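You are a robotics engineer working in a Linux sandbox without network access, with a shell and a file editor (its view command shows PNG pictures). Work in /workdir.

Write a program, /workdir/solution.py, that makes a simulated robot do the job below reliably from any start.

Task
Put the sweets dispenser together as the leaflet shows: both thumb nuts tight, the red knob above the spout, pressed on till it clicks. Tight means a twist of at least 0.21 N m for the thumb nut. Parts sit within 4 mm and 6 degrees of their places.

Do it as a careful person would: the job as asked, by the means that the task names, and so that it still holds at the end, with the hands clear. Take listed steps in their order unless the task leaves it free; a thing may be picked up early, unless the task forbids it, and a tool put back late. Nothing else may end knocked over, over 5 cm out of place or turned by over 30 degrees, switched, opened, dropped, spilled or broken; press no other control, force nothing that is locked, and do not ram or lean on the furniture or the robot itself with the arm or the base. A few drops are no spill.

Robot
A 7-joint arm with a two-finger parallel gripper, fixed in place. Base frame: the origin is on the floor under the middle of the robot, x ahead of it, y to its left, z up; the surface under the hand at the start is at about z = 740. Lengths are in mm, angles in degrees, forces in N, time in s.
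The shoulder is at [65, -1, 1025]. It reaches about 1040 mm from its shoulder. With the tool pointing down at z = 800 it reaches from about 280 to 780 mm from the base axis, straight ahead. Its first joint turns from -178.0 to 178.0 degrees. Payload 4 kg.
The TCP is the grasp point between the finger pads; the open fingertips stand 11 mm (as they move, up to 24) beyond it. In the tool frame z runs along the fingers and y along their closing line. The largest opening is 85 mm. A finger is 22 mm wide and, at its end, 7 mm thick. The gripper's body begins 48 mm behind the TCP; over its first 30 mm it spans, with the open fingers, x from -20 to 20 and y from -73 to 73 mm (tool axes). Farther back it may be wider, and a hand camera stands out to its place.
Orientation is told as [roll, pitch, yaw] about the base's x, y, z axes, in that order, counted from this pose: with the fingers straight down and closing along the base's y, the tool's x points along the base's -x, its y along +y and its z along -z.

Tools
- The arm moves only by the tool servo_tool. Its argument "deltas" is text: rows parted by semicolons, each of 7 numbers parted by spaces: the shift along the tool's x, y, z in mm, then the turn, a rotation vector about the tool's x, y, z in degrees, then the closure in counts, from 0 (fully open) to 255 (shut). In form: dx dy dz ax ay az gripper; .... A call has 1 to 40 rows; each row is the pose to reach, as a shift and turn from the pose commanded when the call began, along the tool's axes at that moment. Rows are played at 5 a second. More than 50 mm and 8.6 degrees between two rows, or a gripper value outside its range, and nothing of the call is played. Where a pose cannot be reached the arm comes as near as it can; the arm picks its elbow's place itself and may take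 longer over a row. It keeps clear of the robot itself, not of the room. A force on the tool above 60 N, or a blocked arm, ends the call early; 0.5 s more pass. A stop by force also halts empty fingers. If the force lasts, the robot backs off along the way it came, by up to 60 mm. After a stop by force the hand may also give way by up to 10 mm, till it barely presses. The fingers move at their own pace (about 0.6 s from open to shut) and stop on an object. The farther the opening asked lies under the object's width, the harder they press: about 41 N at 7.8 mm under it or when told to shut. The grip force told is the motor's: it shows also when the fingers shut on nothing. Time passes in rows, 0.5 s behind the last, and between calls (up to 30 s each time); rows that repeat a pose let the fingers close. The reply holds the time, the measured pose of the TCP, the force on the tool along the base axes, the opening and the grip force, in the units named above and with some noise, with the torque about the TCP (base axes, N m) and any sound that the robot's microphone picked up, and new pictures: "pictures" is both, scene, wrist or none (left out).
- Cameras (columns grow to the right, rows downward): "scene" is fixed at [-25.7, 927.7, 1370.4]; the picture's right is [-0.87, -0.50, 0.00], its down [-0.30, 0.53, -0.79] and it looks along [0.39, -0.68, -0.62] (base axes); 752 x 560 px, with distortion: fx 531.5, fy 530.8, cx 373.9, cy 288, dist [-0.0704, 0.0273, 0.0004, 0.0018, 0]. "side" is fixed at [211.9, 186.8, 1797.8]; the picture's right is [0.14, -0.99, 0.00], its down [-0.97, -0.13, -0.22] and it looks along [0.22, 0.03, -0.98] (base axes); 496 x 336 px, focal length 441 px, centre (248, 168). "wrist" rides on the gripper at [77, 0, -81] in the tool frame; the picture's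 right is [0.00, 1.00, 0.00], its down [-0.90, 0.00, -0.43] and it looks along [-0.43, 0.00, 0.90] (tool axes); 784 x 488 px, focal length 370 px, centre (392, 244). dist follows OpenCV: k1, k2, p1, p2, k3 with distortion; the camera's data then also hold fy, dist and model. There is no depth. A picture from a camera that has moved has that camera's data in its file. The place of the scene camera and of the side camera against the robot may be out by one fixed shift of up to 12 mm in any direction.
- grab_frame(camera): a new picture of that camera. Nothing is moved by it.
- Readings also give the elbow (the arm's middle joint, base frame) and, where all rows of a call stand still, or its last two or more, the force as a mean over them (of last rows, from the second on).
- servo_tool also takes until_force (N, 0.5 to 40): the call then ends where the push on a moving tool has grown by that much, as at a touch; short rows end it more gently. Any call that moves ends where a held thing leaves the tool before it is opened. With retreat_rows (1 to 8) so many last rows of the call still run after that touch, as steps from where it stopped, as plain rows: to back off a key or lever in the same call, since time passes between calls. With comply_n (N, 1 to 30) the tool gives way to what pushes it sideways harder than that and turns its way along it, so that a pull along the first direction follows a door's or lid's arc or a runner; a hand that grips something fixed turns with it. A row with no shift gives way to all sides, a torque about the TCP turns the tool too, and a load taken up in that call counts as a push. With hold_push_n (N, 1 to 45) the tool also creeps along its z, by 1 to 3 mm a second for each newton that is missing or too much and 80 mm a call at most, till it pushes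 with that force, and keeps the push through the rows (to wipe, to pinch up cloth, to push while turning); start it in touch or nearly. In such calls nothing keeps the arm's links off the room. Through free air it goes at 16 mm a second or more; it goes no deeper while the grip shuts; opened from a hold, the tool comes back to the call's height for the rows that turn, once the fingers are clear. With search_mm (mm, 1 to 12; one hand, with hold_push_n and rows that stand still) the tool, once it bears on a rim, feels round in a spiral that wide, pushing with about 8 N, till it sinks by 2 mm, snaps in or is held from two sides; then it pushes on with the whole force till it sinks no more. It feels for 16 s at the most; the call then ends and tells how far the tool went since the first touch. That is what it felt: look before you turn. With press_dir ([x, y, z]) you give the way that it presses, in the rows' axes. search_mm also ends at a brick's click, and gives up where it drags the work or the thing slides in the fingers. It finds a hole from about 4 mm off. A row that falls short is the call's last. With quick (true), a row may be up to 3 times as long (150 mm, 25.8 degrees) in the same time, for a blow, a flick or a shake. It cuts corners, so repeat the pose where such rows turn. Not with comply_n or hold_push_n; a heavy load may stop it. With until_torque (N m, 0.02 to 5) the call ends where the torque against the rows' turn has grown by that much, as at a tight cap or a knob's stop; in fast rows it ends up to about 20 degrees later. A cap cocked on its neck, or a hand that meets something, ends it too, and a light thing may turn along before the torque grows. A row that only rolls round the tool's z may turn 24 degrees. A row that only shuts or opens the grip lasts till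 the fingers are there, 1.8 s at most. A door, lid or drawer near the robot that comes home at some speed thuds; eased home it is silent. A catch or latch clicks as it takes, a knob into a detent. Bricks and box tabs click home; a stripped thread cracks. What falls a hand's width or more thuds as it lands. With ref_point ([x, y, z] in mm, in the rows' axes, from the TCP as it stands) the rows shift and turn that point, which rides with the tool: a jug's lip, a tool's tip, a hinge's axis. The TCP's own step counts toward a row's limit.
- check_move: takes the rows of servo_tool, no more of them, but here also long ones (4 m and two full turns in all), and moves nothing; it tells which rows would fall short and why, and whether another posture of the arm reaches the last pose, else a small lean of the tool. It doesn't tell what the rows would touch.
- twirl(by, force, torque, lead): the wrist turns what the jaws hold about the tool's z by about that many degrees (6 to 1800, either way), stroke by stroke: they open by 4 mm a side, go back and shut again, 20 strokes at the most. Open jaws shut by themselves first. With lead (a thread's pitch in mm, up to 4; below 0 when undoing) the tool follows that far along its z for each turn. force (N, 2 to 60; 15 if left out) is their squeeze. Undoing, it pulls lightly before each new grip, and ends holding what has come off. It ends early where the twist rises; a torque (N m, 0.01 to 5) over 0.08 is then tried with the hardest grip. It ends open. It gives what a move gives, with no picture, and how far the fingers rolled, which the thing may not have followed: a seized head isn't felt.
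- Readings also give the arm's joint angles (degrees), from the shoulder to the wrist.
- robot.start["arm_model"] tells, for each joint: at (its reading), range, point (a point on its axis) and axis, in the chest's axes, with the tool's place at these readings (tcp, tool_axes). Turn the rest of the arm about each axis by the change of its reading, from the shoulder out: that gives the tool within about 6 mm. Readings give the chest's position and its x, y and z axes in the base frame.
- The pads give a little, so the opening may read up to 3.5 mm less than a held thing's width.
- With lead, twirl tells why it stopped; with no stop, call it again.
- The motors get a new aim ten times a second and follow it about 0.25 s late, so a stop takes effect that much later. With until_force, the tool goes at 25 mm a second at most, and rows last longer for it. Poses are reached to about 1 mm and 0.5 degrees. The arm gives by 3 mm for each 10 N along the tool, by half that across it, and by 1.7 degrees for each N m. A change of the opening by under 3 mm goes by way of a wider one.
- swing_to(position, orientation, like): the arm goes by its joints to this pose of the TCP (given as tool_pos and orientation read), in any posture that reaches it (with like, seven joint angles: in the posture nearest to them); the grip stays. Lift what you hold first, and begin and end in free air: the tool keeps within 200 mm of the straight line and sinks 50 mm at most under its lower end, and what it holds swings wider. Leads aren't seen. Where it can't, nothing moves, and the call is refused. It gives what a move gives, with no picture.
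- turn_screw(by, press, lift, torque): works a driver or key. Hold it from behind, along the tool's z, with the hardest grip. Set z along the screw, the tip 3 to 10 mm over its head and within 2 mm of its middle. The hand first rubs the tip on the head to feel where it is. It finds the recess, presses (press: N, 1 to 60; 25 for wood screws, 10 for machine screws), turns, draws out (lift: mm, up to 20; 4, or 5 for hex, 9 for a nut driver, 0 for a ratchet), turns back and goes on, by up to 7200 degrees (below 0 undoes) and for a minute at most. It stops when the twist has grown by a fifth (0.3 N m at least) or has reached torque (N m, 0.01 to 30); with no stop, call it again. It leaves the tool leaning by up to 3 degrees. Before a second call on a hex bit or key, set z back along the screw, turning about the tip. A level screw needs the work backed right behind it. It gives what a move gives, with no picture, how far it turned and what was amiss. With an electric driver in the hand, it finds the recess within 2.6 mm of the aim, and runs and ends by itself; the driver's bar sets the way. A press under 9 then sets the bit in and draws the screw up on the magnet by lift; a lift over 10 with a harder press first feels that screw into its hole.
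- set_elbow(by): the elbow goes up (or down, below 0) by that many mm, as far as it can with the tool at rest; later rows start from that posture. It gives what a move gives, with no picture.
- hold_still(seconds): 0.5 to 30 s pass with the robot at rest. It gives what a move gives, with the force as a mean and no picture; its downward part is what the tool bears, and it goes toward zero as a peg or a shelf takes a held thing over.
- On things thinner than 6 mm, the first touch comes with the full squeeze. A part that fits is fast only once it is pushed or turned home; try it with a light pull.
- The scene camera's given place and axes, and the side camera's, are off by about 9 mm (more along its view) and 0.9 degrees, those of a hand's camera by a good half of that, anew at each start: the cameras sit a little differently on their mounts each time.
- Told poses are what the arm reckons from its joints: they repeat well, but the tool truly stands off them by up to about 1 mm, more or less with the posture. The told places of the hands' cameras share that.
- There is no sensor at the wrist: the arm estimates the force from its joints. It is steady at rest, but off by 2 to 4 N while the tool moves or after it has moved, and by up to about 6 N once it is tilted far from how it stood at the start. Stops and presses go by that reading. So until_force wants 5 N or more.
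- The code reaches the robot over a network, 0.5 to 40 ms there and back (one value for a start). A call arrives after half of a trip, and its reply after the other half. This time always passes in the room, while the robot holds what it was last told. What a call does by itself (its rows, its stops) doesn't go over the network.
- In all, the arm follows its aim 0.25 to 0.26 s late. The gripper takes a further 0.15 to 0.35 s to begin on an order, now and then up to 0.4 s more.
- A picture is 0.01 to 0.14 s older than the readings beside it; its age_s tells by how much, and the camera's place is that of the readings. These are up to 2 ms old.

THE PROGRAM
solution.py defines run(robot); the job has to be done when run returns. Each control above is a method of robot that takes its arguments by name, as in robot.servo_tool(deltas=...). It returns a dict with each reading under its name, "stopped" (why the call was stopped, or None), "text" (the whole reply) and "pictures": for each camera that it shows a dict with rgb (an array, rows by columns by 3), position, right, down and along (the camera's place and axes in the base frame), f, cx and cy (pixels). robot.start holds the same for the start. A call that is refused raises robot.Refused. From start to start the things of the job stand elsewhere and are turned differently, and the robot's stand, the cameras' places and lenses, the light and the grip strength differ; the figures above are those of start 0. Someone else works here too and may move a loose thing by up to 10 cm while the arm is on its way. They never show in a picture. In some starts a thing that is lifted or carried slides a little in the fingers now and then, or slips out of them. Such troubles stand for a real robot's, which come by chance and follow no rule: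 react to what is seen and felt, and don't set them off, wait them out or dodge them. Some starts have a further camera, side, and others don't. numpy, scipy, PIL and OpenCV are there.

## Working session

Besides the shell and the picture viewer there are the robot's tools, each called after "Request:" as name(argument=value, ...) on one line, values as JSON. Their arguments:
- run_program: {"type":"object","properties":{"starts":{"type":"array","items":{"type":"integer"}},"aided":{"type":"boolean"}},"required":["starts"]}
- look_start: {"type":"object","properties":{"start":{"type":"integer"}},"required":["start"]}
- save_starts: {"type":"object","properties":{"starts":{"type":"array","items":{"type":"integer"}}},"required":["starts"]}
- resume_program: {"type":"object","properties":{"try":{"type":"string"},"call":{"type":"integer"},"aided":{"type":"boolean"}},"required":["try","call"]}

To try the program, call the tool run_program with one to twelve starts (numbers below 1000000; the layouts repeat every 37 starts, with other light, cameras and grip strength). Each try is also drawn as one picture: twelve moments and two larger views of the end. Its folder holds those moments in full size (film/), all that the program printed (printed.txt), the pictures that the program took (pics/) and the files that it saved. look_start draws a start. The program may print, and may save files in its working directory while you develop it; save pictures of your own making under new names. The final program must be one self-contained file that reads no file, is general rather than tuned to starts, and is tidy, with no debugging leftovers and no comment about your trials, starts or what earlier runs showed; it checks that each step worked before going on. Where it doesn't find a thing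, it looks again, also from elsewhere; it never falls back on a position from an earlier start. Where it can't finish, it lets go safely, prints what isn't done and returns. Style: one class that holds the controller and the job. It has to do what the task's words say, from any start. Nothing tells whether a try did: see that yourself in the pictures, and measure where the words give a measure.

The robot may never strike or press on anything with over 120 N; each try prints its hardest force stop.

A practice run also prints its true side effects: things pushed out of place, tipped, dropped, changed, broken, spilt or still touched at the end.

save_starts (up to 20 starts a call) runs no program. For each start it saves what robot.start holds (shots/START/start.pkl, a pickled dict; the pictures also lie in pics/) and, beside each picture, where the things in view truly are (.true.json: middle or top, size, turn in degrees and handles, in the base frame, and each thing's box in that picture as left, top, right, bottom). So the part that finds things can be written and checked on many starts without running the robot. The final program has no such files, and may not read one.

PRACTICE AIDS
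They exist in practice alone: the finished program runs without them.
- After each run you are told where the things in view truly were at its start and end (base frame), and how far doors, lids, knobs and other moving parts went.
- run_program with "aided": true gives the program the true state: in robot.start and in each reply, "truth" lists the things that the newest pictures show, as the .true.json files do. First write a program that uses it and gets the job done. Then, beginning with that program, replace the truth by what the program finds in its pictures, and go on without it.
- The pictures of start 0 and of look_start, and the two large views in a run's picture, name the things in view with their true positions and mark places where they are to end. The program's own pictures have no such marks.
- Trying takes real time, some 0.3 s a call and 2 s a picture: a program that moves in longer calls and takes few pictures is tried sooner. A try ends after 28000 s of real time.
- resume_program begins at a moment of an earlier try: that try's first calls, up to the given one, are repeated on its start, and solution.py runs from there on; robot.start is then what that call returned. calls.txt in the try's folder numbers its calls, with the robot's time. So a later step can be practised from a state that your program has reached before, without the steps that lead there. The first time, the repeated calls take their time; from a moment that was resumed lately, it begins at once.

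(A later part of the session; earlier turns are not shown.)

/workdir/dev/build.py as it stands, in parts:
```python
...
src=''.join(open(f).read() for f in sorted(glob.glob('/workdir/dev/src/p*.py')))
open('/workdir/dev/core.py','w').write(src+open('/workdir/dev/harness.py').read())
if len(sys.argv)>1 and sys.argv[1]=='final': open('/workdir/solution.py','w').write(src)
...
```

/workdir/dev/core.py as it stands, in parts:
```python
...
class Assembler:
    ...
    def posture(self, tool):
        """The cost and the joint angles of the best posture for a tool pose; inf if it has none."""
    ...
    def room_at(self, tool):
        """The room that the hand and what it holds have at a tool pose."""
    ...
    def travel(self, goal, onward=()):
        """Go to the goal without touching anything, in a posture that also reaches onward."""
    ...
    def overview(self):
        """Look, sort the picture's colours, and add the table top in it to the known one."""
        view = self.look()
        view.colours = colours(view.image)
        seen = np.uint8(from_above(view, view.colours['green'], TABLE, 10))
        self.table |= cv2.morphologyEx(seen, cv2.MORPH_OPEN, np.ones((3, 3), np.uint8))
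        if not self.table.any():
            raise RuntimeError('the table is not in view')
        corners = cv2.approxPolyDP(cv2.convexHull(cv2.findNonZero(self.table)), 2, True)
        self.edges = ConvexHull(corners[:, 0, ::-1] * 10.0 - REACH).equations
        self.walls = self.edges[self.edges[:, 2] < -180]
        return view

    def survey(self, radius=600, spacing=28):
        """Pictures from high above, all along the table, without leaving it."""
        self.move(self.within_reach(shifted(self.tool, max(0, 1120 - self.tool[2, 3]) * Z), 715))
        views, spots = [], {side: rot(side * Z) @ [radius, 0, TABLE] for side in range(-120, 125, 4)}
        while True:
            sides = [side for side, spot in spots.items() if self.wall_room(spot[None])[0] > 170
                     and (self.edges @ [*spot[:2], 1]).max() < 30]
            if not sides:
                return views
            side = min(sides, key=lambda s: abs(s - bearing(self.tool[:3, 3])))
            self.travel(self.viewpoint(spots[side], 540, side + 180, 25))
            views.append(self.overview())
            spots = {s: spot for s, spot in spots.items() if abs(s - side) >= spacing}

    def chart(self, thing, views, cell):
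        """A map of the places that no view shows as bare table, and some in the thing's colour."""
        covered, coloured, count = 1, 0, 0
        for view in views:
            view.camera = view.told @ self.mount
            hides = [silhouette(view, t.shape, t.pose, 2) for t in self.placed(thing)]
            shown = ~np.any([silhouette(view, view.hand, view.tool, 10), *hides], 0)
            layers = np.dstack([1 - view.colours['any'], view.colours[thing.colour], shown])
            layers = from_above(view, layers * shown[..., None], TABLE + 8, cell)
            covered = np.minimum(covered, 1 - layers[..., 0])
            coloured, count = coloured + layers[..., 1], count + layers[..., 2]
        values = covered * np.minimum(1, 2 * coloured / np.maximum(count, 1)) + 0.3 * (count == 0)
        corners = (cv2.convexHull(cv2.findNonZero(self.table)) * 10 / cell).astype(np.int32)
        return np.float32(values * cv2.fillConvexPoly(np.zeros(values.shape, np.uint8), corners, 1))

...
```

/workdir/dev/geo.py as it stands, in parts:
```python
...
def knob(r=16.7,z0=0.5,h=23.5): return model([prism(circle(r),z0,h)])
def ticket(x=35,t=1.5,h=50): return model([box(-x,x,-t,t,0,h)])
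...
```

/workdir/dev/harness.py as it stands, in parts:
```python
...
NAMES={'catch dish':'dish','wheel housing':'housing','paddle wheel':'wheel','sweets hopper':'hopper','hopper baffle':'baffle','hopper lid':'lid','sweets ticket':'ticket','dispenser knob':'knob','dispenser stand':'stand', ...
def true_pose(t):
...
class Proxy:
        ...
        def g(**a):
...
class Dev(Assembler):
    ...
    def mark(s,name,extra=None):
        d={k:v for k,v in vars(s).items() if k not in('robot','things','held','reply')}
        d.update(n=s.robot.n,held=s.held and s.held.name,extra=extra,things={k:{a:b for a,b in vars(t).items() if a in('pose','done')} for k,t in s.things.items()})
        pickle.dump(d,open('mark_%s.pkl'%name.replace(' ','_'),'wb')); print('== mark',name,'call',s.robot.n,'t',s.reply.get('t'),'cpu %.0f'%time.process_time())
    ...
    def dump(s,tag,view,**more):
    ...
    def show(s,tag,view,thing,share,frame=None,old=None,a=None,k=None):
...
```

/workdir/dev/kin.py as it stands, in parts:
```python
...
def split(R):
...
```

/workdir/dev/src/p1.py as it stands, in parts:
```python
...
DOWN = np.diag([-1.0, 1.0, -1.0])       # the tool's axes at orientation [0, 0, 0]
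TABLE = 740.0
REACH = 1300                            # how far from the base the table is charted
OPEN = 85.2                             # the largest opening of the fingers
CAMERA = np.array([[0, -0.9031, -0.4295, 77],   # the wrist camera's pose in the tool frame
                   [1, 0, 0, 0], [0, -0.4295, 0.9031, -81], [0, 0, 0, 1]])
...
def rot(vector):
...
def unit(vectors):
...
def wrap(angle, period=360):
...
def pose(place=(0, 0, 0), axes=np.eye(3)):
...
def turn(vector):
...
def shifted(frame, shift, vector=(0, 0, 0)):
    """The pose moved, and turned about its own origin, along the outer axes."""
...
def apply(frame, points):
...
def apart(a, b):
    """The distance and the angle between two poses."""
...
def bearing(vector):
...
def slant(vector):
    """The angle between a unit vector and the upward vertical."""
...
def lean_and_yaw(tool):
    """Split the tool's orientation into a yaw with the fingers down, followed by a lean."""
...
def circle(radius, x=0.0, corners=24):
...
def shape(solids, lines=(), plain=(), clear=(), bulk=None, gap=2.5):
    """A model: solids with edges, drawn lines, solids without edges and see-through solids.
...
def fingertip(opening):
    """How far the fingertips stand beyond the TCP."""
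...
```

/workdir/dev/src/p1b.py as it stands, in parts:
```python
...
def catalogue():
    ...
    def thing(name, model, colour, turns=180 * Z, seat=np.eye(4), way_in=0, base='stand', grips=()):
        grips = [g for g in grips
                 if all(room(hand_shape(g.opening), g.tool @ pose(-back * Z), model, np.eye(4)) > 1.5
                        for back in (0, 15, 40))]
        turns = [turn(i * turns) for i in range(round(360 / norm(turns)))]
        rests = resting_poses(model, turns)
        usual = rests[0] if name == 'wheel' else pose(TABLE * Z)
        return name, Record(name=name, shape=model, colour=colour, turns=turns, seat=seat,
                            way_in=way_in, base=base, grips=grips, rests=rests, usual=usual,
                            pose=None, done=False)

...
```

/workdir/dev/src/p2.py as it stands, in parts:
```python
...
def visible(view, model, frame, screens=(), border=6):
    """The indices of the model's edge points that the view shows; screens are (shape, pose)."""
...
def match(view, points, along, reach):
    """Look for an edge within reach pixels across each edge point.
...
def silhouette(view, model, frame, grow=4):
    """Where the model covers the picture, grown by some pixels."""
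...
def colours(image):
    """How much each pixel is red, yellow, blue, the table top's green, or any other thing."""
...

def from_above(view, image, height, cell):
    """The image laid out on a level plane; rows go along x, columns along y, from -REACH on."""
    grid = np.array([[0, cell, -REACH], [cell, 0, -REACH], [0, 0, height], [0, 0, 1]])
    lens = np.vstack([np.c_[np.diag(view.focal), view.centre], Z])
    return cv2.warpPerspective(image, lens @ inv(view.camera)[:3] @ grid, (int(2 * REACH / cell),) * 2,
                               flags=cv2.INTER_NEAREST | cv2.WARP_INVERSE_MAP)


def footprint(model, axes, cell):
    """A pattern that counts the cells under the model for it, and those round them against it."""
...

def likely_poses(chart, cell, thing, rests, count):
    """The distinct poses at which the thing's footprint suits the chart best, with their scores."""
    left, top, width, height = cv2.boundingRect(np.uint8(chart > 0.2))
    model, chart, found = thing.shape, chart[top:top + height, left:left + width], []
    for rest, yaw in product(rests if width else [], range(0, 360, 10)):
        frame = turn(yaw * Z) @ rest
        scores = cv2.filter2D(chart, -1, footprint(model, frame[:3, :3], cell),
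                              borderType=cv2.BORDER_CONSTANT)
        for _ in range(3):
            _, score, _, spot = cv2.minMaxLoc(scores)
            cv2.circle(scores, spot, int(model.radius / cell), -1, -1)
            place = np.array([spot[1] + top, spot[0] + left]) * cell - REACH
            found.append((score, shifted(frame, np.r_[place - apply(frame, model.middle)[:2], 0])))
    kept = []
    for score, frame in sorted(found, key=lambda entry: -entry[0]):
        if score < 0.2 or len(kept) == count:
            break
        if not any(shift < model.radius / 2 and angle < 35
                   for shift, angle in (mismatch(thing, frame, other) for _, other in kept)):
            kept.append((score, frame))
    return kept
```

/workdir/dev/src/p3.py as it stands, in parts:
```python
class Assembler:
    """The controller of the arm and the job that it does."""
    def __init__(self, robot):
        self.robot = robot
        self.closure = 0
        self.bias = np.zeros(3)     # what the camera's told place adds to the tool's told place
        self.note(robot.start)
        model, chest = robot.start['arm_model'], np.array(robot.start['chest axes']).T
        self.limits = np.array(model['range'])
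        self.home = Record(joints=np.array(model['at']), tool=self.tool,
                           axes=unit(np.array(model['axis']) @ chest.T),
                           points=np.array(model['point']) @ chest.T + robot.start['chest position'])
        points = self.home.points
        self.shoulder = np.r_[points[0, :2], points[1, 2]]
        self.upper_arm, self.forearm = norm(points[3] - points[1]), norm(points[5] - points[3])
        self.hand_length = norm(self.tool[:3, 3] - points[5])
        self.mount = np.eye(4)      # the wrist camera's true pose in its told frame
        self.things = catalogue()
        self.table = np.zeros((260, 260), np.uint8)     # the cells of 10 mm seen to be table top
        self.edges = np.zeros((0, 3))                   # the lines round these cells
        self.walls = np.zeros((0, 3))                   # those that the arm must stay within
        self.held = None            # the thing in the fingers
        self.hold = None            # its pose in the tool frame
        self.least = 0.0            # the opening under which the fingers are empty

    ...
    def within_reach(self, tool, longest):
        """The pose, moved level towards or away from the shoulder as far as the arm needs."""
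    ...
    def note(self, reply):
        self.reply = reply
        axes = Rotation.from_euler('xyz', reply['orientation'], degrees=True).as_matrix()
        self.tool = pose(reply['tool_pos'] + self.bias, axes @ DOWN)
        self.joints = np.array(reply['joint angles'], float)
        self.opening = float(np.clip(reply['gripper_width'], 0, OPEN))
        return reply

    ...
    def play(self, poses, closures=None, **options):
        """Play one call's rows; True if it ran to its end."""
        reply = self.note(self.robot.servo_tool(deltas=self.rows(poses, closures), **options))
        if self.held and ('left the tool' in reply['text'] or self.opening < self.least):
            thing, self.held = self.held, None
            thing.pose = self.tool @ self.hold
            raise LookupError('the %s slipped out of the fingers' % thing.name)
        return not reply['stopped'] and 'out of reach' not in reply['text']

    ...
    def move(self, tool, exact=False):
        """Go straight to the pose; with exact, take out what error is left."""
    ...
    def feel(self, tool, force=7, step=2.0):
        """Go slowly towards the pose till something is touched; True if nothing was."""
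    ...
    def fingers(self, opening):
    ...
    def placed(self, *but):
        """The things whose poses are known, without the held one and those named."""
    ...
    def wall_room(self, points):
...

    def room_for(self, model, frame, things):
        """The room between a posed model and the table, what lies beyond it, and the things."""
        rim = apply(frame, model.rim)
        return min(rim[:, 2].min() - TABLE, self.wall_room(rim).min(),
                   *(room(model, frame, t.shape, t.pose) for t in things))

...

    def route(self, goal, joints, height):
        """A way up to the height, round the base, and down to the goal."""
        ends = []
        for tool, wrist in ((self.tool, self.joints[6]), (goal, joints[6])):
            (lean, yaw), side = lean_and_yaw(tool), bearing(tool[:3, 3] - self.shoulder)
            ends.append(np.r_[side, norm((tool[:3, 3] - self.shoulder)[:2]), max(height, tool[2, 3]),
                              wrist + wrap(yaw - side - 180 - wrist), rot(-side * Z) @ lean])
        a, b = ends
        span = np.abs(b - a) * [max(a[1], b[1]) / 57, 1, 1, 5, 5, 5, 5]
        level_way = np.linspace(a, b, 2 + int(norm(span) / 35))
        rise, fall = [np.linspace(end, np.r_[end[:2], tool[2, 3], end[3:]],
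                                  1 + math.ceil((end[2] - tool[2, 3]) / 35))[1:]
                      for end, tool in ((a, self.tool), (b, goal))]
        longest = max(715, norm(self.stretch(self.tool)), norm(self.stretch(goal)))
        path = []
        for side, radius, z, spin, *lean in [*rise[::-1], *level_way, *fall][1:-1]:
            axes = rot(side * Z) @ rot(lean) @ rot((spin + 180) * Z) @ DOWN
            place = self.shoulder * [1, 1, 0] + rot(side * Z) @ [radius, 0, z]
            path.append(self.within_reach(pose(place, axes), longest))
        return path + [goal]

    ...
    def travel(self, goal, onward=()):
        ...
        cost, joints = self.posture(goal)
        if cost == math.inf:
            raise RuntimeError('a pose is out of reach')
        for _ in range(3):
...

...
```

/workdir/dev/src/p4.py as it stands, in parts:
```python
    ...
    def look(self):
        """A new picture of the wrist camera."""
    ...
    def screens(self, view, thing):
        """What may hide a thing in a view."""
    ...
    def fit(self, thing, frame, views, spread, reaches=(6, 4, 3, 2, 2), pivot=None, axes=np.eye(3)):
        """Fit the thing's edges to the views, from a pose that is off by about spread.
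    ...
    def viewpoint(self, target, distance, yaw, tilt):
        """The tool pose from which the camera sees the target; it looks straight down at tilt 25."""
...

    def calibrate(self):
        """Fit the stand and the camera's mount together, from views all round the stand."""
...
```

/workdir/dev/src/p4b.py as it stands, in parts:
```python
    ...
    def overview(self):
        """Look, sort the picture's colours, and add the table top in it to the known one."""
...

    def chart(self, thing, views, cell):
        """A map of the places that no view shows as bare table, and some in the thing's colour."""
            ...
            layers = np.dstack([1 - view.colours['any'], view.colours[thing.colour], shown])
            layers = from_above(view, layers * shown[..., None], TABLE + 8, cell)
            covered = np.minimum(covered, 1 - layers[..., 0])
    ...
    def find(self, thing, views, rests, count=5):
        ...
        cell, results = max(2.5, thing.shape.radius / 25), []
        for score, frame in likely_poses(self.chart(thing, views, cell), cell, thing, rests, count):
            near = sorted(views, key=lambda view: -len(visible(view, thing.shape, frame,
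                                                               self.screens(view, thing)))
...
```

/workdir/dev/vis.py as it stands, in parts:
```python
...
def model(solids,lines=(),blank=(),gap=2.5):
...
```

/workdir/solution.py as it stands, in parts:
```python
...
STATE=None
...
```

View /workdir/dev/m.png

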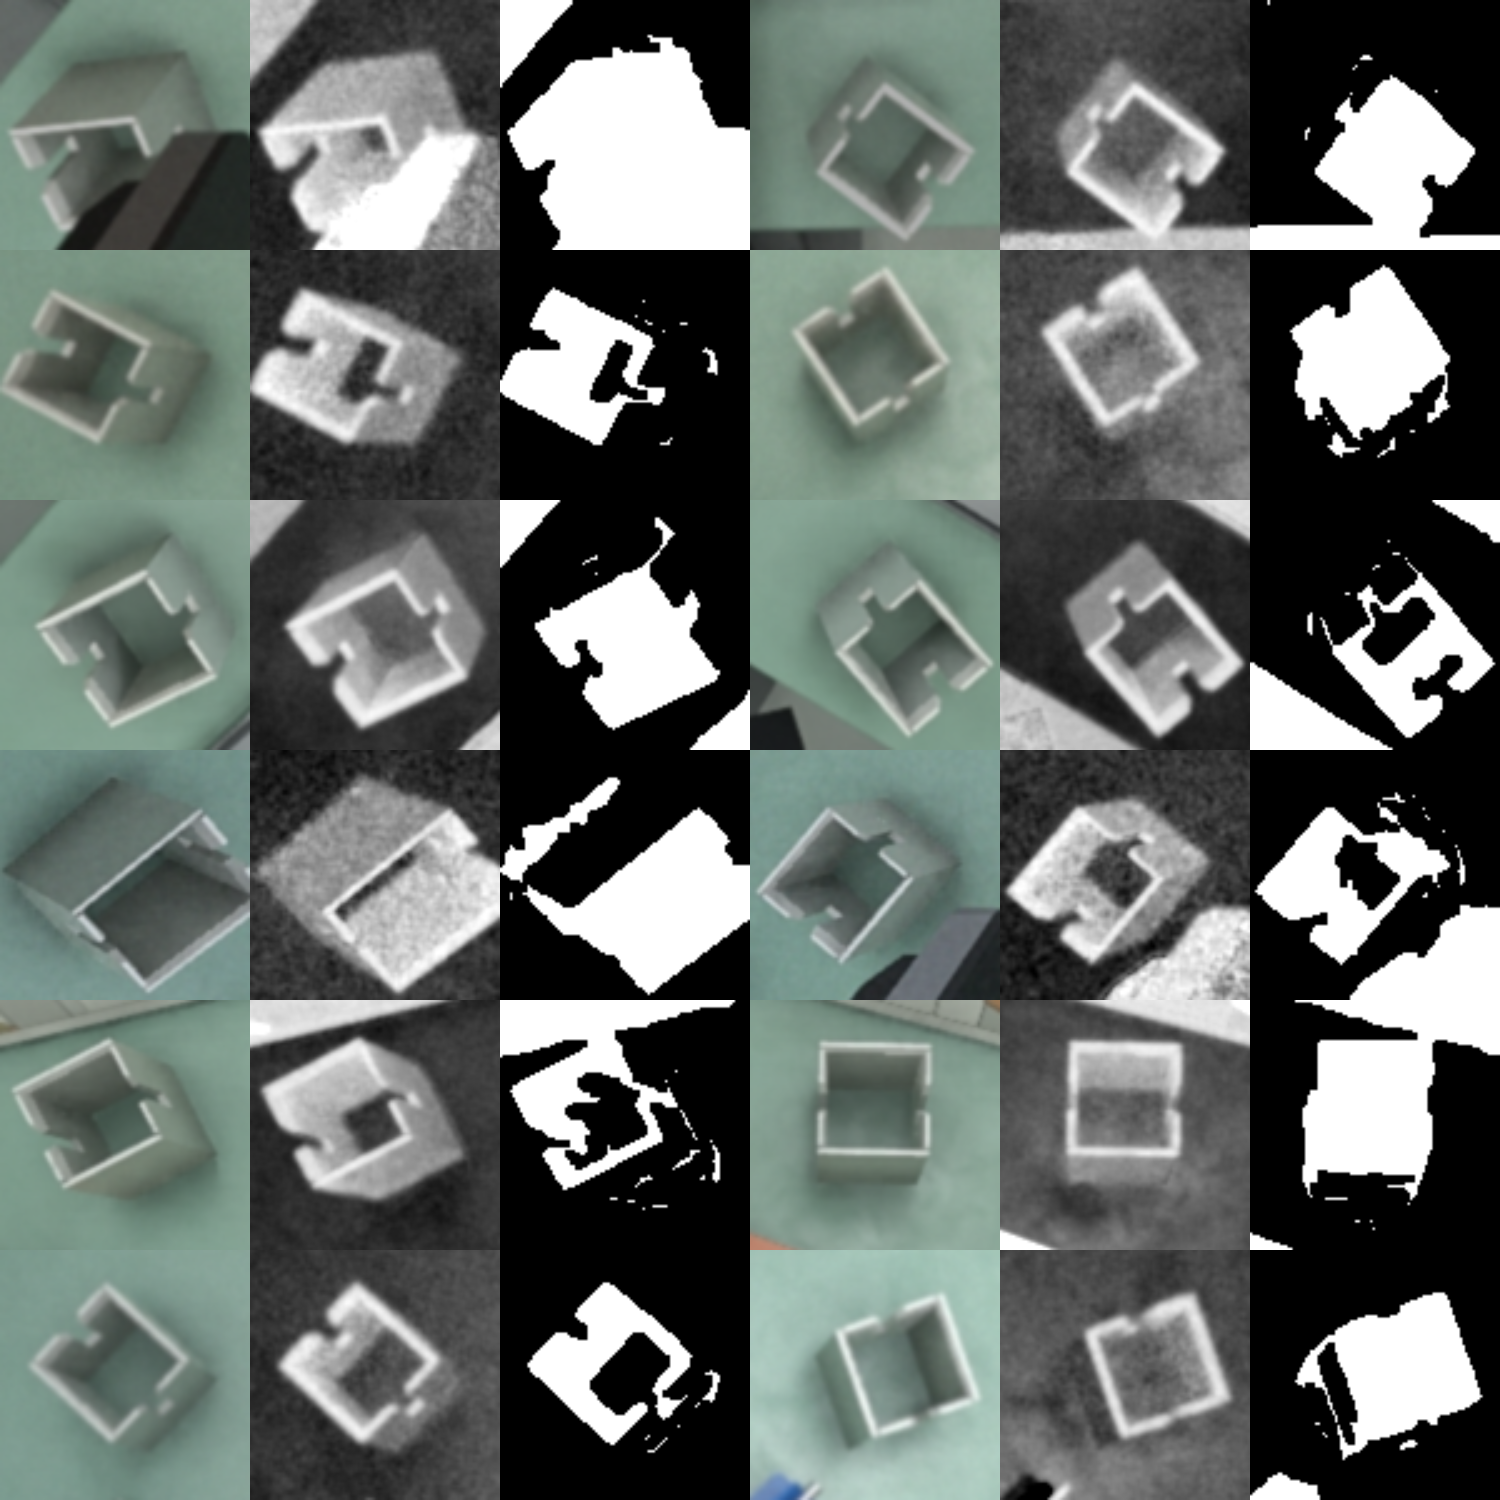

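```bash
cd /workdir/dev; python3 - <<'E'
s=open('src/p2.py').read()
a=s.index("def likely_poses(")
s=s[:a]+'''def outline_height(model, frame):
    """The height at which the posed model's outline, seen from above, is widest."""
    rim = apply(frame, model.rim)
    spans = norm(rim[:, :2] - rim[:, :2].mean(0), axis=1)
    return rim[spans > spans.max() - 1.5, 2].max()


def footprint_matches(chart, cell, model, rest):
    """Scores and poses at which the footprint of a model that rests so suits the chart."""
    left, top, width, height = cv2.boundingRect(np.uint8(chart > 0.2))
    for yaw in range(0, 360, 10) if width else []:
        frame = turn(yaw * Z) @ rest
        scores = cv2.filter2D(chart[top:top + height, left:left + width], -1,
                              footprint(model, frame[:3, :3], cell), borderType=cv2.BORDER_CONSTANT)
        for _ in range(3):
            _, score, _, spot = cv2.minMaxLoc(scores)
            cv2.circle(scores, spot, int(model.radius / cell), -1, -1)
            place = np.array([spot[1] + top, spot[0] + left]) * cell - REACH
            yield score, shifted(frame, np.r_[place - apply(frame, model.middle)[:2], 0])


def distinct(thing, matches, count):
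    """The best of the scored poses that are not nearly the same as a better one."""
    kept = []
    for score, frame in sorted(matches, key=lambda entry: -entry[0]):
        if score < 0.2 or len(kept) == count:
            break
        if not any(shift < thing.shape.radius / 2 and angle < 35
                   for shift, angle in (mismatch(thing, frame, other) for _, other in kept)):
            kept.append((score, frame))
    return kept
'''
open('src/p2.py','w').write(s)
s=open('src/p4b.py').read()
s=s.replace("def chart(self, thing, views, cell):","def chart(self, thing, views, height, cell):").replace("TABLE + 8, cell","height, cell")
s=s.replace("""        for score, frame in likely_poses(self.chart(thing, views, cell), cell, thing, rests, count):
""","""        charts = [self.chart(thing, views, outline_height(thing.shape, rest), cell) for rest in rests]
        for score, frame in (entry for chart, rest in zip(charts, rests) for entry in distinct(
                thing, footprint_matches(chart, cell, thing.shape, rest), count)):
""")
open('src/p4b.py','w').write(s)
s=open('src/p4.py').read()
a=s.index("    def calibrate(")
s=s[:a]+'''    def look_at(self, target, distance, spin, tilt):
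        """A view of the target from about there, the camera spun so far from the far side."""
        for spun, more, farther in product((0, -20, 20), (0, 10, -10, 20, -20), (0, 50, 120)):
            tool = self.viewpoint(target, distance + farther, bearing(target) + 180 + spin + spun,
                                  tilt + more)
            if self.posture(tool)[0] < 90 and self.room_at(tool) > 35:
                self.travel(tool)
                return [self.overview()]
        return []

    def calibrate(self):
        """Fit the stand and the camera's mount together, from views all round the stand."""
        stand, views, share = self.things['stand'], [], 0
        for spin, tilt in ((-130, 0), (-90, 20), (-45, -5), (0, 10), (45, 25), (90, -10), (130, 10)):
            views += self.look_at(apply(stand.pose, [0, -35, 50]), 290, spin, tilt)
        views.sort(key=lambda view: abs(wrap(lean_and_yaw(view.tool)[1] - 180
                                             - bearing(stand.pose[:3, 3]))))
        spread = [8, 8, 1.5, 0.1, 0.1, 3, 6, 6, 10, 0.7, 0.7, 0.7]
        for count in range(1, len(views) + 1):
            stand.pose, share = self.fit(stand, stand.pose, views[:count], spread[:6 * min(count, 2)],
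                                         (16, 12, 8, 6, 4, 3, 2, 2))
        if share < 0.65 or len(views) < 4:
            raise LookupError('the stand is not where it was')
        return views
'''
open('src/p4.py','w').write(s)
E
python3 build.py;  OMP_NUM_THREADS=1 python3 t7.py 2 5 10 11 13 16 > o1.txt & OMP_NUM_THREADS=1 python3 t7.py 20 22 27 33 34 35 > o2.txt; wait; grep -hE "start|housing|^  [a-z ]{9} 0|rest" o1.txt o2.txt | cut -c1-80
```

```text
start 2
  housing   1 0.77 0.75 e  1   0 | 0.70 0.75 e  1  90 | 0.40 0.53 e  5  70
  rest      1 0.84 0.89 e  1   0 | 0.34 0.48 e  4  30 | 0.29 0.50 e  2  40
start 5
  housing   1 0.78 0.82 e  3   0 | 0.69 0.82 e  2  90 | 0.32 0.50 e714  41
  rest      1 0.73 0.78 e -1  -1 | 0.27 0.55 e -1  -1 | 0.26 0.56 e -1  -1
start 10
  leaflet   0 0.41 0.43 e -1  -1 | 0.22 0.44 e -1  -1 | 0.18 0.42 e -1  -1
  wheel     0 
  right nut 0 0.49 0.24 e219   5 | 0.40 0.41 e112   5 | 0.30 0.25 e228   5
  housing   1 0.84 0.53 e 10   1 | 0.72 0.50 e 10  89 | 0.38 0.47 e153  12
  rest      1 0.62 0.73 e  7   0 | 0.38 0.47 e272   3 | 0.37 0.49 e 18  73
start 11
  housing   1 0.78 0.74 e  1   0 | 0.66 0.72 e  1  90 | 0.33 0.58 e  5  35
  rest      1 0.89 0.68 e -1  -1 | 0.36 0.48 e -1  -1 | 0.32 0.50 e -1  -1
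start 13
  housing   1 0.68 0.79 e  2   0 | 0.65 0.79 e  2  90 | 0.07 0.55 e472  44
  rest      1 0.67 0.60 e  5   0 | 0.48 0.48 e  4   8 | 0.35 0.50 e 21  75
start 16
  housing   1 0.88 0.68 e  3   1 | 0.76 0.68 e  2  89 | 0.24 0.46 e 15  53
  rest      1 0.82 0.88 e  1   0 | 0.33 0.49 e  3  33 | 0.29 0.50 e  2  37
start 20
  right nut 0 0.46 0.34 e 11   4 | 0.40 0.44 e371  13 | 0.37 0.22 e 13   5
  housing   0 0.25 0.48 e387  21 | 0.24 0.49 e391  53 | 0.23 0.49 e391  36
  rest      1 0.64 0.72 e 11   3 | 0.30 0.68 e756  73 | 0.34 0.49 e  9  29
start 22
  housing   1 0.86 0.71 e  1   0 | 0.78 0.73 e  1  90 | 0.07 0.59 e870  40
  rest      1 0.87 0.63 e  0   0 | 0.44 0.46 e 19  48 | 0.37 0.44 e 17  89
start 27
  wheel     0 0.41 0.50 e 24 180 | 0.37 0.50 e  7  11 | 0.34 0.49 e  9  17
  left nut  0 0.43 0.43 e  6   2 | 0.38 0.42 e 12  14 | 0.41 0.30 e411   2
  right nut 0 0.43 0.43 e  6   2 | 0.38 0.42 e 12  14 | 0.41 0.30 e411   2
  housing   1 0.69 0.84 e 12   1 | 0.66 0.84 e 12  89 | 0.32 0.51 e217  77
  rest      1 0.72 0.70 e 14   1 | 0.46 0.64 e601  81 | 0.32 0.55 e602  40
start 33
  housing   0 0.09 0.53 e408  76 | 0.03 0.54 e408  11 | 0.06 0.49 e794  17
  rest      1 0.78 0.70 e -1  -1 | 0.48 0.48 e -1  -1 | 0.44 0.52 e -1  -1
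start 34
  housing   1 0.73 0.84 e  1   0 | 0.65 0.83 e  1  89 | 0.35 0.59 e377   2
  rest      1 0.60 0.83 e  1   1 | 0.32 0.49 e  9  24 | 0.32 0.46 e  5  37
start 35
  housing   1 0.75 0.57 e  3   1 | 0.72 0.57 e  3  89 | 0.06 0.44 e845  32
  rest      1 0.60 0.73 e  2   1 | 0.31 0.47 e 20  68 | 0.27 0.50 e  1  35
```

```bash
cd /workdir/dev; cp -r src src_ctx3; cat > src/p4b.py <<'E'

    # ------------------------------------------------------------ finding

    def overview(self):
        """Look, sort the picture's colours, and add the table top in it to the known one."""
        view = self.look()
        view.colours = colours(view.image)
        seen = np.uint8(from_above(view, view.colours['green'], TABLE, 10))
        self.table |= cv2.morphologyEx(seen, cv2.MORPH_OPEN, np.ones((3, 3), np.uint8))
        if np.count_nonzero(self.table) < 100:
            raise RuntimeError('the table is not in view')
        outline = cv2.approxPolyDP(cv2.convexHull(cv2.findNonZero(self.table)), 2, True)
        hull = ConvexHull(outline[:, 0, ::-1] * 10.0 - REACH)
        lengths = norm(np.diff(hull.points[hull.simplices], axis=1)[:, 0], axis=1)
        self.edges = hull.equations
        self.walls = self.edges[(self.edges[:, 2] < -180) & (lengths > 70)]
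        return view

    def survey(self, radius=600, tilt=25, spacing=28):
        """Pictures from high above, all along the table, without leaving it."""
        self.move(self.within_reach(shifted(self.tool, max(0, 1120 - self.tool[2, 3]) * Z), 715))
        views, spots = [], {side: rot(side * Z) @ [radius, 0, TABLE] for side in range(-120, 125, 4)}
        while True:
            tools = {side: self.viewpoint(spot, 540, side + 180, tilt) for side, spot in spots.items()
                     if self.wall_room(spot[None])[0] > 170 and self.off_table(spot) < 30}
            sides = sorted(tools, key=lambda side: abs(side - bearing(self.tool[:3, 3])))
            side = next((s for s in sides if self.attainable(tools[s])), None)
            if side is None:
                return views
            self.travel(tools[side])
            views.append(self.overview())
            spots = {s: spot for s, spot in spots.items() if abs(s - side) >= spacing}

    def chart(self, thing, views, height, cell):
        """A map of the places that no view shows as bare table, and some in the thing's colour."""
        alike = [t for t in self.placed(thing)
                 if thing.colour in ('any', t.colour) or t.name in ('leaflet', 'ticket')]
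        covered, coloured, count = 1, 0, 0
        for view in views:
            view.camera = view.told @ self.mount
            shown = ~np.any([silhouette(view, view.hand, view.tool, 10)]
                            + [silhouette(view, t.shape, t.pose, 2) for t in alike], 0)
            layers = np.dstack([1 - view.colours['any'], view.colours[thing.colour], shown])
            layers = from_above(view, layers * shown[..., None], height, cell)
            covered = np.minimum(covered, 1 - layers[..., 0])
            coloured, count = coloured + layers[..., 1], count + layers[..., 2]
        values = covered * np.minimum(1, 2 * coloured / np.maximum(count, 1)) + 0.25 * (count == 0)
        corners = (cv2.convexHull(cv2.findNonZero(self.table)) * 10 / cell).astype(np.int32)
        return np.float32(values * cv2.fillConvexPoly(np.zeros(values.shape, np.uint8), corners, 1))

    def best_views(self, thing, frame, views):
        """The three views that show most of the posed thing."""
        return sorted(views, key=lambda view: -len(visible(view, thing.shape, frame,
                                                           self.screens(view, thing)))
                      / apart(view.camera, frame)[0])[:3]

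    def match_on_table(self, thing, views, rests):
        """The best match for a thing that lies in one of the ways: its merit and its pose."""
        model, best = thing.shape, (0, None)
        cell = max(2.5, model.radius / 25)
        for rest in rests:
            chart = self.chart(thing, views, outline_height(model, rest), cell)
            for score, frame in distinct(thing, footprint_matches(chart, cell, model, rest), 6):
                near = self.best_views(thing, frame, views)
                frame, share = self.fit(thing, frame, near, [10, 10, 0, 0, 0, 8], WIDE)
                if thing.fell:
                    frame, share = self.fit(thing, frame, near, [3, 3, 4, 5, 5, 5], WIDE[1:])
                best = max(best, (share + score / 2, frame), key=lambda match: match[0])
        return best

    def find(self, thing, views):
        """Search the views for a thing; True if it is found."""
        if thing.name == 'ticket' and not thing.fell:
            return self.find_ticket(thing, self.things['rest'], views)
        for lift in (0, 11) if thing.fell else (0,):
            rests = [shifted(rest, lift * Z) for rest in (thing.rests if thing.fell else [thing.usual])]
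            merit, frame = self.match_on_table(thing, views, rests)
            if merit > 0.75:
                thing.pose = frame
                return True
        return False

    def find_ticket(self, ticket, rest, views):
        """The ticket stands in the slot of its rest, leaning to one side."""
        last, ticket.pose = ticket.pose, None
        found, share = self.find(rest, views), 0
        if found:
            frames = [rest.pose @ pose(5 * Z, rot(lean * X)) for lean in (-5, 0, 5)]
            near = self.best_views(ticket, frames[1], views)
            frame, share = max((self.fit(ticket, f, near, [4, 0.7, 0.3, 3, 0, 1], WIDE[1:],
                                         axes=rest.pose[:3, :3]) for f in frames),
                               key=lambda result: result[1])
        ticket.pose = frame if share > 0.45 else last
        return share > 0.45

    def search(self, things, views):
        """Find the things in the views or, failing that, in new ones from other places."""
        for radius, tilt in ((None, None), (500, 10), (700, 30), (600, 15)):
            if radius:
                views = views[-8:] + self.survey(radius, tilt)
            things = [thing for thing in things if not self.find(thing, views)]
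            if not things:
                return
        raise RuntimeError('the %s is nowhere to be seen' % things[0].name)

    def take_stock(self):
        """Find the leaflet and the stand, calibrate the camera, and find the loose things."""
        views = [self.overview(), *self.survey()]
        self.search([self.things['leaflet'], self.things['stand']], views)
        views += self.calibrate()
        self.find(self.things['leaflet'], views)
        self.search(self.loose(), views)

    def loose(self):
        """The parts that are not yet in place, those first that are easiest to tell."""
        return sorted((t for t in self.things.values() if t.grips and not t.done),
                      key=lambda t: (t.colour == 'any', t.name == 'housing', -t.shape.radius))

    def close_views(self, target, count):
        places = ((320, 0, 25), (260, 45, 0), (260, -60, 0))
        return [view for place in places[:count] for view in self.look_at(target, *place)]

    def find_at_seat(self, thing):
        """Look whether a part is at or near its seat, straight or askew."""
        seat = self.seat(thing)
        views = self.close_views(apply(seat, thing.shape.middle), 3)
        if views:
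            self.follow_stand(views, thing)
        starts = [thing.pose, seat, shifted(seat, 5 * seat[:3, 2]), seat @ thing.turns[1]]
        frame, share = max((self.fit(thing, f, views, [4, 4, 4, 6, 6, 6], WIDE) for f in starts),
                           key=lambda result: result[1])
        if share > 0.55:
            thing.pose = frame
        return share > 0.55

    def locate(self, thing):
        """Find a part afresh from close by; if it has gone, search the whole table for it."""
        if thing.fell and norm((thing.pose - self.seat(thing))[:2, 3]) < 50 and self.find_at_seat(thing):
            return
        for _ in range(2):
            target = np.r_[apply(thing.pose, thing.shape.middle)[:2], TABLE + 15]
            if self.find(thing, self.close_views(target, 2 + thing.fell)):
                return
            views = self.survey()
            for other in self.loose():
                self.find(other, views)
            self.search([thing], views)
        raise RuntimeError('the %s cannot be made out' % thing.name)
E
cat > src/p5.py <<'E'

    # ------------------------------------------------------------ planning

    def price(self, tool, way, length, opening, thing):
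        """What it costs to have the tool at the pose, having come that far along the way."""
        hand, others = self.hand(opening), self.placed(thing)
        if self.room_for(hand, tool, []) < 2.5:
            return math.inf
        cost = max(self.posture(shifted(tool, -back * way))[0] for back in (0, length))
        if cost == math.inf:
            return cost
        gap = min(self.room_for(hand, shifted(tool, -back), others)
                  for back in (0 * way, length / 2 * way, length * way, 40 * tool[:3, 2]))
        return cost + 6 * max(0, 5 - gap) if gap > 0.5 else math.inf

    def cheapest(self, thing, grip, options, opening, bound=math.inf):
        """The least cost under the bound of having a thing so gripped at a pose, and that pose.

        An option is a cost of its own, a pose, and the direction and length of the way there.
        """
        best = bound, None
        options = [(cost + 0.75 * slant(-(frame @ grip.tool)[:3, 2]), frame, way, length)
                   for cost, frame, way, length in options if (frame @ grip.tool)[2, 2] < -0.3]
        for cost, frame, way, length in sorted(options, key=lambda option: option[0]):
            if cost < best[0]:
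                cost += self.price(frame @ grip.tool, way, length, opening, thing)
                best = min(best, (cost, frame), key=lambda pair: pair[0])
        return best

    def plan(self, thing, grips, endings):
        """The cheapest way to take a thing to one of endings(grip), or None."""
        best, starts = Record(cost=math.inf), [thing.pose @ spin for spin in thing.turns]
        for grip in sorted(grips, key=lambda g: g.cost + min(slant(-(s @ g.tool)[:3, 2])
                                                             for s in starts)):
            options = [(grip.cost, start, (start @ grip.tool)[:3, 2], 60) for start in starts]
            cost, start = self.cheapest(thing, grip, options, grip.opening, best.cost)
            if start is not None:
                more, goal = self.cheapest(thing, grip, endings(grip), grip.width + 8, best.cost - cost)
                if goal is not None:
                    best = Record(cost=cost + more, grip=grip, start=start, goal=goal)
        return best if best.cost < math.inf else None

    def seat(self, thing):
        """Where a part belongs, given how the thing that receives it stands."""
        base = self.things[thing.base]
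        yaw = bearing(base.pose[:3, 1]) - 90
        return pose(base.pose[:3, 3], rot(yaw * Z)) @ inv(base.seat) @ thing.seat

    def plan_fitting(self, thing):
        """How to take a part straight to its seat; a nut's only grip lets the hand turn it."""
        seat, grips, turns = self.seat(thing), thing.grips, thing.turns
        if 'nut' in thing.name:
            seat, grips, turns = shifted(seat, 6 * Z), grips[:1], turns[:1]
        endings = [(0, seat @ spin, -seat[:3, 2], thing.way_in + 25) for spin in turns]
        return self.plan(thing, grips, lambda grip: endings)

    def resting_places(self, thing, grip, spot):
        """Ways to put a gripped thing down at the spot; the more upright, the cheaper."""
        found = []
        for lean in range(-60, 61, 15):
            axes = rot(lean * Y) @ DOWN @ grip.tool[:3, :3].T
            tilt = abs(slant(axes[:, 1]) - 90) if thing.name == 'wheel' else slant(axes[:, 2])
            centred = pose(-axes @ thing.shape.middle * [1, 1, 0]
                           - (thing.shape.rim @ axes[2]).min() * Z, axes)
            found += [(6 * tilt, pose(spot, rot(yaw * Z)) @ centred, -Z, 40) for yaw in range(0, 360, 45)]
        return found

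    def free_spot(self, thing):
        """The spot on the table, at a handy distance, with the most room round it."""
        others = np.vstack([apply(t.pose, t.shape.rim) for t in self.placed(thing)])

        def merit(spot):
            gap = norm((others - spot)[:, :2], axis=1).min() - thing.shape.radius
            return (min(gap, 110) - 0.25 * abs(norm(spot[:2]) - 540)
                    - 0.05 * norm(spot - thing.pose[:3, 3]))

        spots = [rot(side * Z) @ [radius, 0, TABLE]
                 for side in range(-180, 180, 4) for radius in range(425, 700, 25)]
        return max((spot for spot in spots if self.off_table(spot) < -130), key=merit)

    # ------------------------------------------------------------ handling

    def place_again(self, thing, spread, reaches):
        """Look, and fit a thing that lies still; it has to be where it was thought to be."""
        yaw = 0 if len(thing.turns) == 12 and abs(thing.pose[2, 2]) > 0.9 else spread
        frame, share = self.fit(thing, thing.pose, [self.look()], [spread, spread, 0, 0, 0, yaw], reaches)
        if share < 0.5:
            raise RuntimeError('the %s is not where it was' % thing.name)
        thing.pose = frame

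    def pick(self, thing, plan):
        grip, thing.pose = plan.grip, plan.start
        tool = thing.pose @ grip.tool
        self.fingers(grip.opening)
        hovers = [tool @ pose(-back * Z) for back in (110, 85, 60)]
        self.travel(next(t for t in hovers if self.posture(t)[0] < math.inf), [tool])
        self.place_again(thing, 5, WIDE)
        self.feel(thing.pose @ grip.tool @ pose(-28 * Z), 10, 5)
        self.place_again(thing, 2, NARROW)
        tool = thing.pose @ grip.tool
        self.move(tool @ pose(-28 * Z), exact=True)
        if not self.feel(tool, 10, 3) and apart(self.tool, tool)[0] > 3:
            raise RuntimeError('the fingers met something on their way to the %s' % thing.name)
        self.move(tool, exact=True)
        self.grip, self.least = grip, max(0.7, grip.width - 5)
        self.fingers(0)
        if not self.least < self.opening < grip.width + 5:
            raise RuntimeError('the fingers missed the %s' % thing.name)
        self.place_again(thing, 2, NARROW)
        self.held, self.hold = thing, inv(self.tool) @ thing.pose
        self.move(self.within_reach(shifted(self.tool, 30 * Z), 728))

    def inspect(self, view, slide):
        """Find how the held thing sits in the fingers: it may have slid or swung between them."""
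        thing, closing = self.held, view.tool[:3, 1]
        across = unit(np.cross(closing, Z))
        sideways = {'knob': slide, 'left nut': 0.2, 'right nut': 0.2}.get(thing.name, 1)
        frame, share = self.fit(thing, view.tool @ self.hold, [view], [sideways, 0.7, slide, 0.7, 3, 0.7],
                                (14, 10, 8, 6, 4, 3, 2, 2),
                                apply(view.tool, (fingertip(self.opening) - 6) * Z),
                                np.c_[across, closing, np.cross(across, closing)])
        self.hold = inv(view.tool) @ frame
        return share

    def follow_stand(self, views, thing):
        """Fit the stand, with all that is on it, and then the thing that is to receive the part."""
        stand, base = self.things['stand'], self.things[thing.base]
        frame, share = self.fit(stand, stand.pose, views, [1.5, 1.5, 0, 0, 0, 0.5], NARROW)
        if share > 0.5:
            change = frame @ inv(stand.pose)
            for other in self.placed():
                if other.done or other is stand:
                    other.pose = change @ other.pose
        if base is not stand:
            frame, share = self.fit(base, base.pose, views, [0.7, 0.7, 0, 0, 0, 0.7], NARROW[1:])
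            if share > 0.5:
                base.pose = frame

    def carry(self, frame, exact=False):
        return self.move(frame @ inv(self.hold), exact)

    def seat_tool(self, spin, back):
        """The tool pose that has the held part so far short of its seat."""
        return self.seat(self.held) @ pose(back * Z) @ spin @ inv(self.hold)

    def shortfall(self):
        return (inv(self.seat(self.held)) @ self.tool @ self.hold)[2, 3]

    def offer(self, spin):
        """Line the held part up with its seat, and feel its way in till it meets something."""
        thing = self.held
        self.move(self.seat_tool(spin, thing.way_in + 10))
        view = self.look()
        self.inspect(view, 1.5)
        self.follow_stand([view], thing)
        self.move(self.seat_tool(spin, thing.way_in + 4), exact=True)
        return not self.feel(self.seat_tool(spin, -7), 7, 1.5)

    def release(self):
        thing, self.held = self.held, None
        thing.pose, thing.fell = self.tool @ self.hold, True
        self.fingers(self.grip.width + 8)
        self.move(self.within_reach(self.tool @ pose(-55 * Z), 728))

    def set_down(self):
        """Put the held thing down on a free spot of the table."""
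        thing, grip = self.held, Record(tool=inv(self.hold))
        places = self.resting_places(thing, grip, self.free_spot(thing))
        goal = self.cheapest(thing, grip, places, self.grip.width + 8)[1]
        if goal is None:
            raise RuntimeError('there is no place to put the %s down' % thing.name)
        self.travel(shifted(goal, 30 * Z) @ grip.tool, [goal @ grip.tool])
        self.feel(shifted(goal, -12 * Z) @ grip.tool, 6, 2)
        self.release()
        thing.fell = slant(thing.pose[:3, 2]) > 8

    def back_off(self):
        """After a setback: put down what is held, or open the fingers and draw them back."""
        if self.held:
            self.move(self.tool @ pose(self.hold[:3, 2] * self.way_out()))
            self.set_down()
        elif self.tool[2, 3] < 1100:
            self.fingers(max(self.opening, self.grip.width) + 8)
            self.move(self.within_reach(self.tool @ pose(-50 * Z), 728))

    def way_out(self):
        """How far the held part has to go back to be free of its seat."""
        place = (inv(self.seat(self.held)) @ self.tool @ self.hold)[:3, 3]
        return max(0, self.held.way_in + 20 - place[2]) if norm(place[:2]) < 20 else 0
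E
cat > src/p6.py <<'E'

    # ------------------------------------------------------------ the job

    def insert(self, thing, spin):
        """Lower the held part into its seat and let it go."""
        for _ in range(4):
            if self.offer(spin) and self.shortfall() < np.clip(0.35 * thing.way_in, 2.8, 6):
                return self.release()
        raise RuntimeError('the %s does not go into its seat' % thing.name)

    def press_on(self, knob, spin):
        """Push the held knob onto the shaft till it clicks, and let it go."""
        self.sounds = ''
        for _ in range(4):
            self.offer(spin)
            for force in (12, 20, 30):
                if 'snap' not in self.sounds and self.shortfall() < 12:
                    self.feel(self.seat_tool(spin, -12), force, 1)
            if 'snap' in self.sounds:
                knob.fast = True
                return self.release()
        raise RuntimeError('the knob does not click')

    def start_thread(self, nut):
        """Set the held nut on its stud, and turn it till a light pull finds it caught."""
        for _ in range(4):
            if self.offer(turn(STROKE * Z)):
                axis = pose((self.tool @ self.hold)[:3, 3])
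                self.play([axis @ turn(-angle * Z) @ inv(axis) @ self.tool
                           for angle in np.linspace(0, 2 * STROKE, 10)[1:]])
                if not self.feel(shifted(self.tool, 7 * Z), 8, 0.7):
                    self.move(shifted(self.tool, -2 * Z))
                    self.held, nut.pose, nut.fell = None, self.tool @ self.hold, True
                    return self.fingers(33)
        raise RuntimeError('the %s does not catch on its stud' % nut.name)

    def tighten(self, nut):
        """Run a caught nut down in short strokes, which the hopper leaves room for, and tighten it."""
        def rolled(angle):
            return shifted(self.seat(nut) @ nut.grips[0].tool, 2 * Z, angle * Z)

        shut, wide = [round(255 * (1 - opening / OPEN)) for opening in (23, 33)]
        angles = np.linspace(STROKE, -STROKE, 4)
        self.move(rolled(STROKE), exact=True)
        for _ in range(6):
            self.play([rolled(a) for a in (*angles, *angles[::-1])] * 5, ([shut] * 4 + [wide] * 4) * 5)
        stops = 0
        for _ in range(25):
            self.move(rolled(30))
            reply = self.note(self.robot.twirl(by=60, force=15, torque=TIGHT, lead=1))
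            stops = stops + 1 if 'twist' in (reply['stopped'] or '') else 0
            if stops == 2:
                break
        nut.fast = stops == 2
        self.move(rolled(0))
        self.move(shifted(self.tool, 55 * Z))

    def seated(self, thing):
        shift, angle = mismatch(thing, thing.pose, self.seat(thing))
        return shift < 3.5 and (slant(thing.pose[:3, :3].T @ self.seat(thing)[:3, 2]) < 5
                                if len(thing.turns) > 6 else angle < 5 or thing.name == 'wheel')

    def confirm(self, thing):
        """Look at a part that has just been let go; True if it sits in its place."""
        view = self.look()
        self.follow_stand([view], thing)
        start = self.seat(thing) if 'nut' in thing.name else thing.pose
        frame, share = self.fit(thing, start, [view], [2, 2, 1.5, 2, 2, 2], NARROW)
        if share > 0.5:
            thing.pose = frame
        return share > 0.5 and self.seated(thing)

    def attempt(self, thing):
        """Take the next step towards having the part in its place; True once it is there."""
        self.locate(thing)
        if self.seated(thing) and thing.fast:
            return True
        plan = self.plan_fitting(thing)
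        if plan is None:
            spot = self.free_spot(thing)
            plan = self.plan(thing, thing.grips, lambda grip: self.resting_places(thing, grip, spot))
            if plan is None:
                raise RuntimeError('the %s cannot be gripped where it lies' % thing.name)
            self.pick(thing, plan)
            self.set_down()
            return False
        spin = turn(STROKE * Z) if 'nut' in thing.name else inv(self.seat(thing)) @ plan.goal
        self.pick(thing, plan)
        self.travel(self.seat_tool(spin, thing.way_in + 30), [self.seat_tool(spin, 0)])
        self.inspect(self.look(), 3)
        if 'nut' in thing.name:
            self.start_thread(thing)
            self.tighten(thing)
        elif thing.name == 'knob':
            self.press_on(thing, spin)
        else:
            self.insert(thing, spin)
        return self.confirm(thing) and thing.fast

    def install(self, thing):
        for _ in range(10):
            try:
                if self.attempt(thing):
                    seat = self.seat(thing)
                    thing.pose = min((thing.pose @ spin for spin in thing.turns),
                                     key=lambda frame: apart(frame, seat)[1])
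                    thing.done = True
                    return print('The %s is in place.' % thing.name)
            except RuntimeError as setback:
                print('Setback: %s.' % setback)
                self.back_off()
        raise RuntimeError('the %s does not get into its place' % thing.name)

    def assemble(self):
        parts = [thing for thing in self.things.values() if thing.grips]
        try:
            self.take_stock()
            for thing in parts:
                self.install(thing)
        except (RuntimeError, self.robot.Refused) as reason:
            print('Stopped, as %s. Not in place: %s.'
                  % (reason, ', '.join(thing.name for thing in parts if not thing.done)))
        self.move(self.within_reach(shifted(self.tool, max(0, 1120 - self.tool[2, 3]) * Z), 715))


def run(robot):
    Assembler(robot).assemble()
E
python3 - <<'E'
import re
def sub(f,*pairs):
    s=open('src/'+f).read()
    for a,b in zip(pairs[::2],pairs[1::2]):
        assert a in s,(f,a); s=s.replace(a,b)
    open('src/'+f,'w').write(s)
sub('p1.py',"CAMERA = np","""STROKE = 33.0                           # how far the hand can roll either way beside the hopper
TIGHT = 0.33                            # the twist in N m to which the nuts are tightened
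WIDE = (12, 8, 6, 4, 3, 2, 2)           # how far edges are looked for, in pixels, round by round
NARROW = (6, 4, 3, 2, 2)
CAMERA = np""")
sub('p1b.py',"pose=None, done=False)","pose=None, fell=False, fast=len(turns) < 12, done=False)")
sub('p3.py',"""            thing.pose = self.tool @ self.hold
            raise LookupError(""","""            thing.pose, thing.fell = self.tool @ self.hold, True
            raise RuntimeError(""",
"        self.least = 0.0 ","        self.grip = Record(width=OPEN)\n        self.least = 0.0 ",
"        self.closure = 0\n","        self.closure = 0\n        self.sounds = ''\n",
"        self.reply = reply\n","        self.reply = reply\n        self.sounds += str(reply.pop('heard', ''))\n",
"    def room_for(","""    def off_table(self, spot):
        return (self.edges @ [*spot[:2], 1]).max()

    def room_for(""",
"    def route(","""    def attainable(self, tool):
        \"\"\"Whether the arm can hold a pose at ease, with plenty of room round the hand.\"\"\"
        return self.posture(tool)[0] < 90 and self.room_at(tool) > 35

    def route(""")
sub('p4.py',"self.posture(tool)[0] < 90 and self.room_at(tool) > 35","self.attainable(tool)","LookupError","RuntimeError")
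sub('harness.py',"if a in('pose','done')","if a in('pose','done','fell','fast')")
E
cat > m11.py <<'E'
class Job(Dev):
    quiet=True; told=set()
    def fit(s,thing,frame,views,*a,**k):
        new,share=Assembler.fit(s,thing,frame,views,*a,**k); who=sys._getframe(1).f_code.co_name
        if who in('place_again','inspect','follow_stand','confirm'): s.show(who,views[-1],thing,share,new,frame,a,k)
        return new,share
    def overview(s):
        v=super().overview(); s.dump('over',v,table=s.table); cv2.imwrite('v%03d_over.jpg'%s.shots,v.rgb[::-1,::-1,::-1]); v.n=s.shots
        for t in v.truth or []:
            n,P=true_pose(t); T=[x for x in s.things.values() if n in x.name and x.pose is not None and x is not s.held]
            if T:
                d=min(norm(apply(x.pose,x.shape.middle)[:2]-t['centre'][:2]) for x in T)
                if d>20 and (n,tuple(t['centre'])) not in s.told: s.told.add((n,tuple(t['centre']))); print('  TRUTH moved',n,t['centre'],t['yaw'],t['tilt'],round(d))
        return v
    def match_on_table(s,thing,views,rests):
        m,f=super().match_on_table(thing,views,rests); e=''
        if f is not None:
            c=apply(f,thing.shape.middle); T=[t for v in views for t in v.truth or [] if NAMES[t['name']] in thing.name]
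            e='at %s up %s yaw %.0f'%(c.round(0),f[2,:3].round(2),bearing(f[:3,1])-90)
            if T: t=min(T,key=lambda t:norm(c-t['centre'])); e+=' err %s tyaw %s tilt %s'%((c-t['centre']).round(0),t['yaw'],t['tilt'])
        print('  find',thing.name,'v%s'%[v.n for v in views][-3:],'%.2f'%m,e); return m,f
    def calibrate(s):
        V=super().calibrate(); print('cal',len(V),s.mount[:3,3].round(1)); return V
    def plan(s,thing,*a):
        t=time.process_time(); p=super().plan(thing,*a)
        print('  plan',thing.name,p and '%d (grip %d w%.0f, %d, %d)'%(p.cost,p.grip.cost,p.grip.width,slant(-(p.start@p.grip.tool)[:3,2]),slant(-(p.goal@p.grip.tool)[:3,2])),'cpu %.0f'%(time.process_time()-t)); return p
    def offer(s,spin):
        r=super().offer(spin); print('  offer',r,'short %.1f'%s.shortfall(),s.reply['force']); return r
    def seated(s,thing):
        r=super().seated(thing); d=inv(s.seat(thing))@thing.pose
        if norm(d[:3,3])<30: print('  seated',r,d[:3,3].round(1),np.round(mismatch(thing,thing.pose,s.seat(thing)),1))
        return r
    def attempt(s,thing):
        s.mark(thing.name+str(s.robot.n)); return super().attempt(thing)
    def back_off(s):
        print('  at t',s.reply['t'],'call',s.robot.n,'tool',s.tool[:3,3].round(0),'open',s.opening); return super().back_off()
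def run(robot):
    a=Job(robot,STATE)
    if STATE: a.take_stock=lambda:None; inst=a.install; a.install=lambda t: t.done or inst(t)
    out=sys.stdout; sys.stdout=open('log.txt','w',buffering=1)
    try: a.assemble()
    finally:
        sys.stdout.close(); sys.stdout=out
        L=open('log.txt').read().split('\n'); print('placed',sum(t.done for t in a.things.values()),[l for l in L if l.startswith(('Setback','Stopped'))][:12])
E
sed -i 's/^def run(robot):\n    Assembler//' build.py; python3 build.py m11.py; python3 -c "import core"
```

```text
Traceback (most recent call last):
  File "<stdin>", line 29, in <module>
  File "<stdin>", line 3, in sub
FileNotFoundError: [Errno 2] No such file or directory: 'src/harness.py'
```

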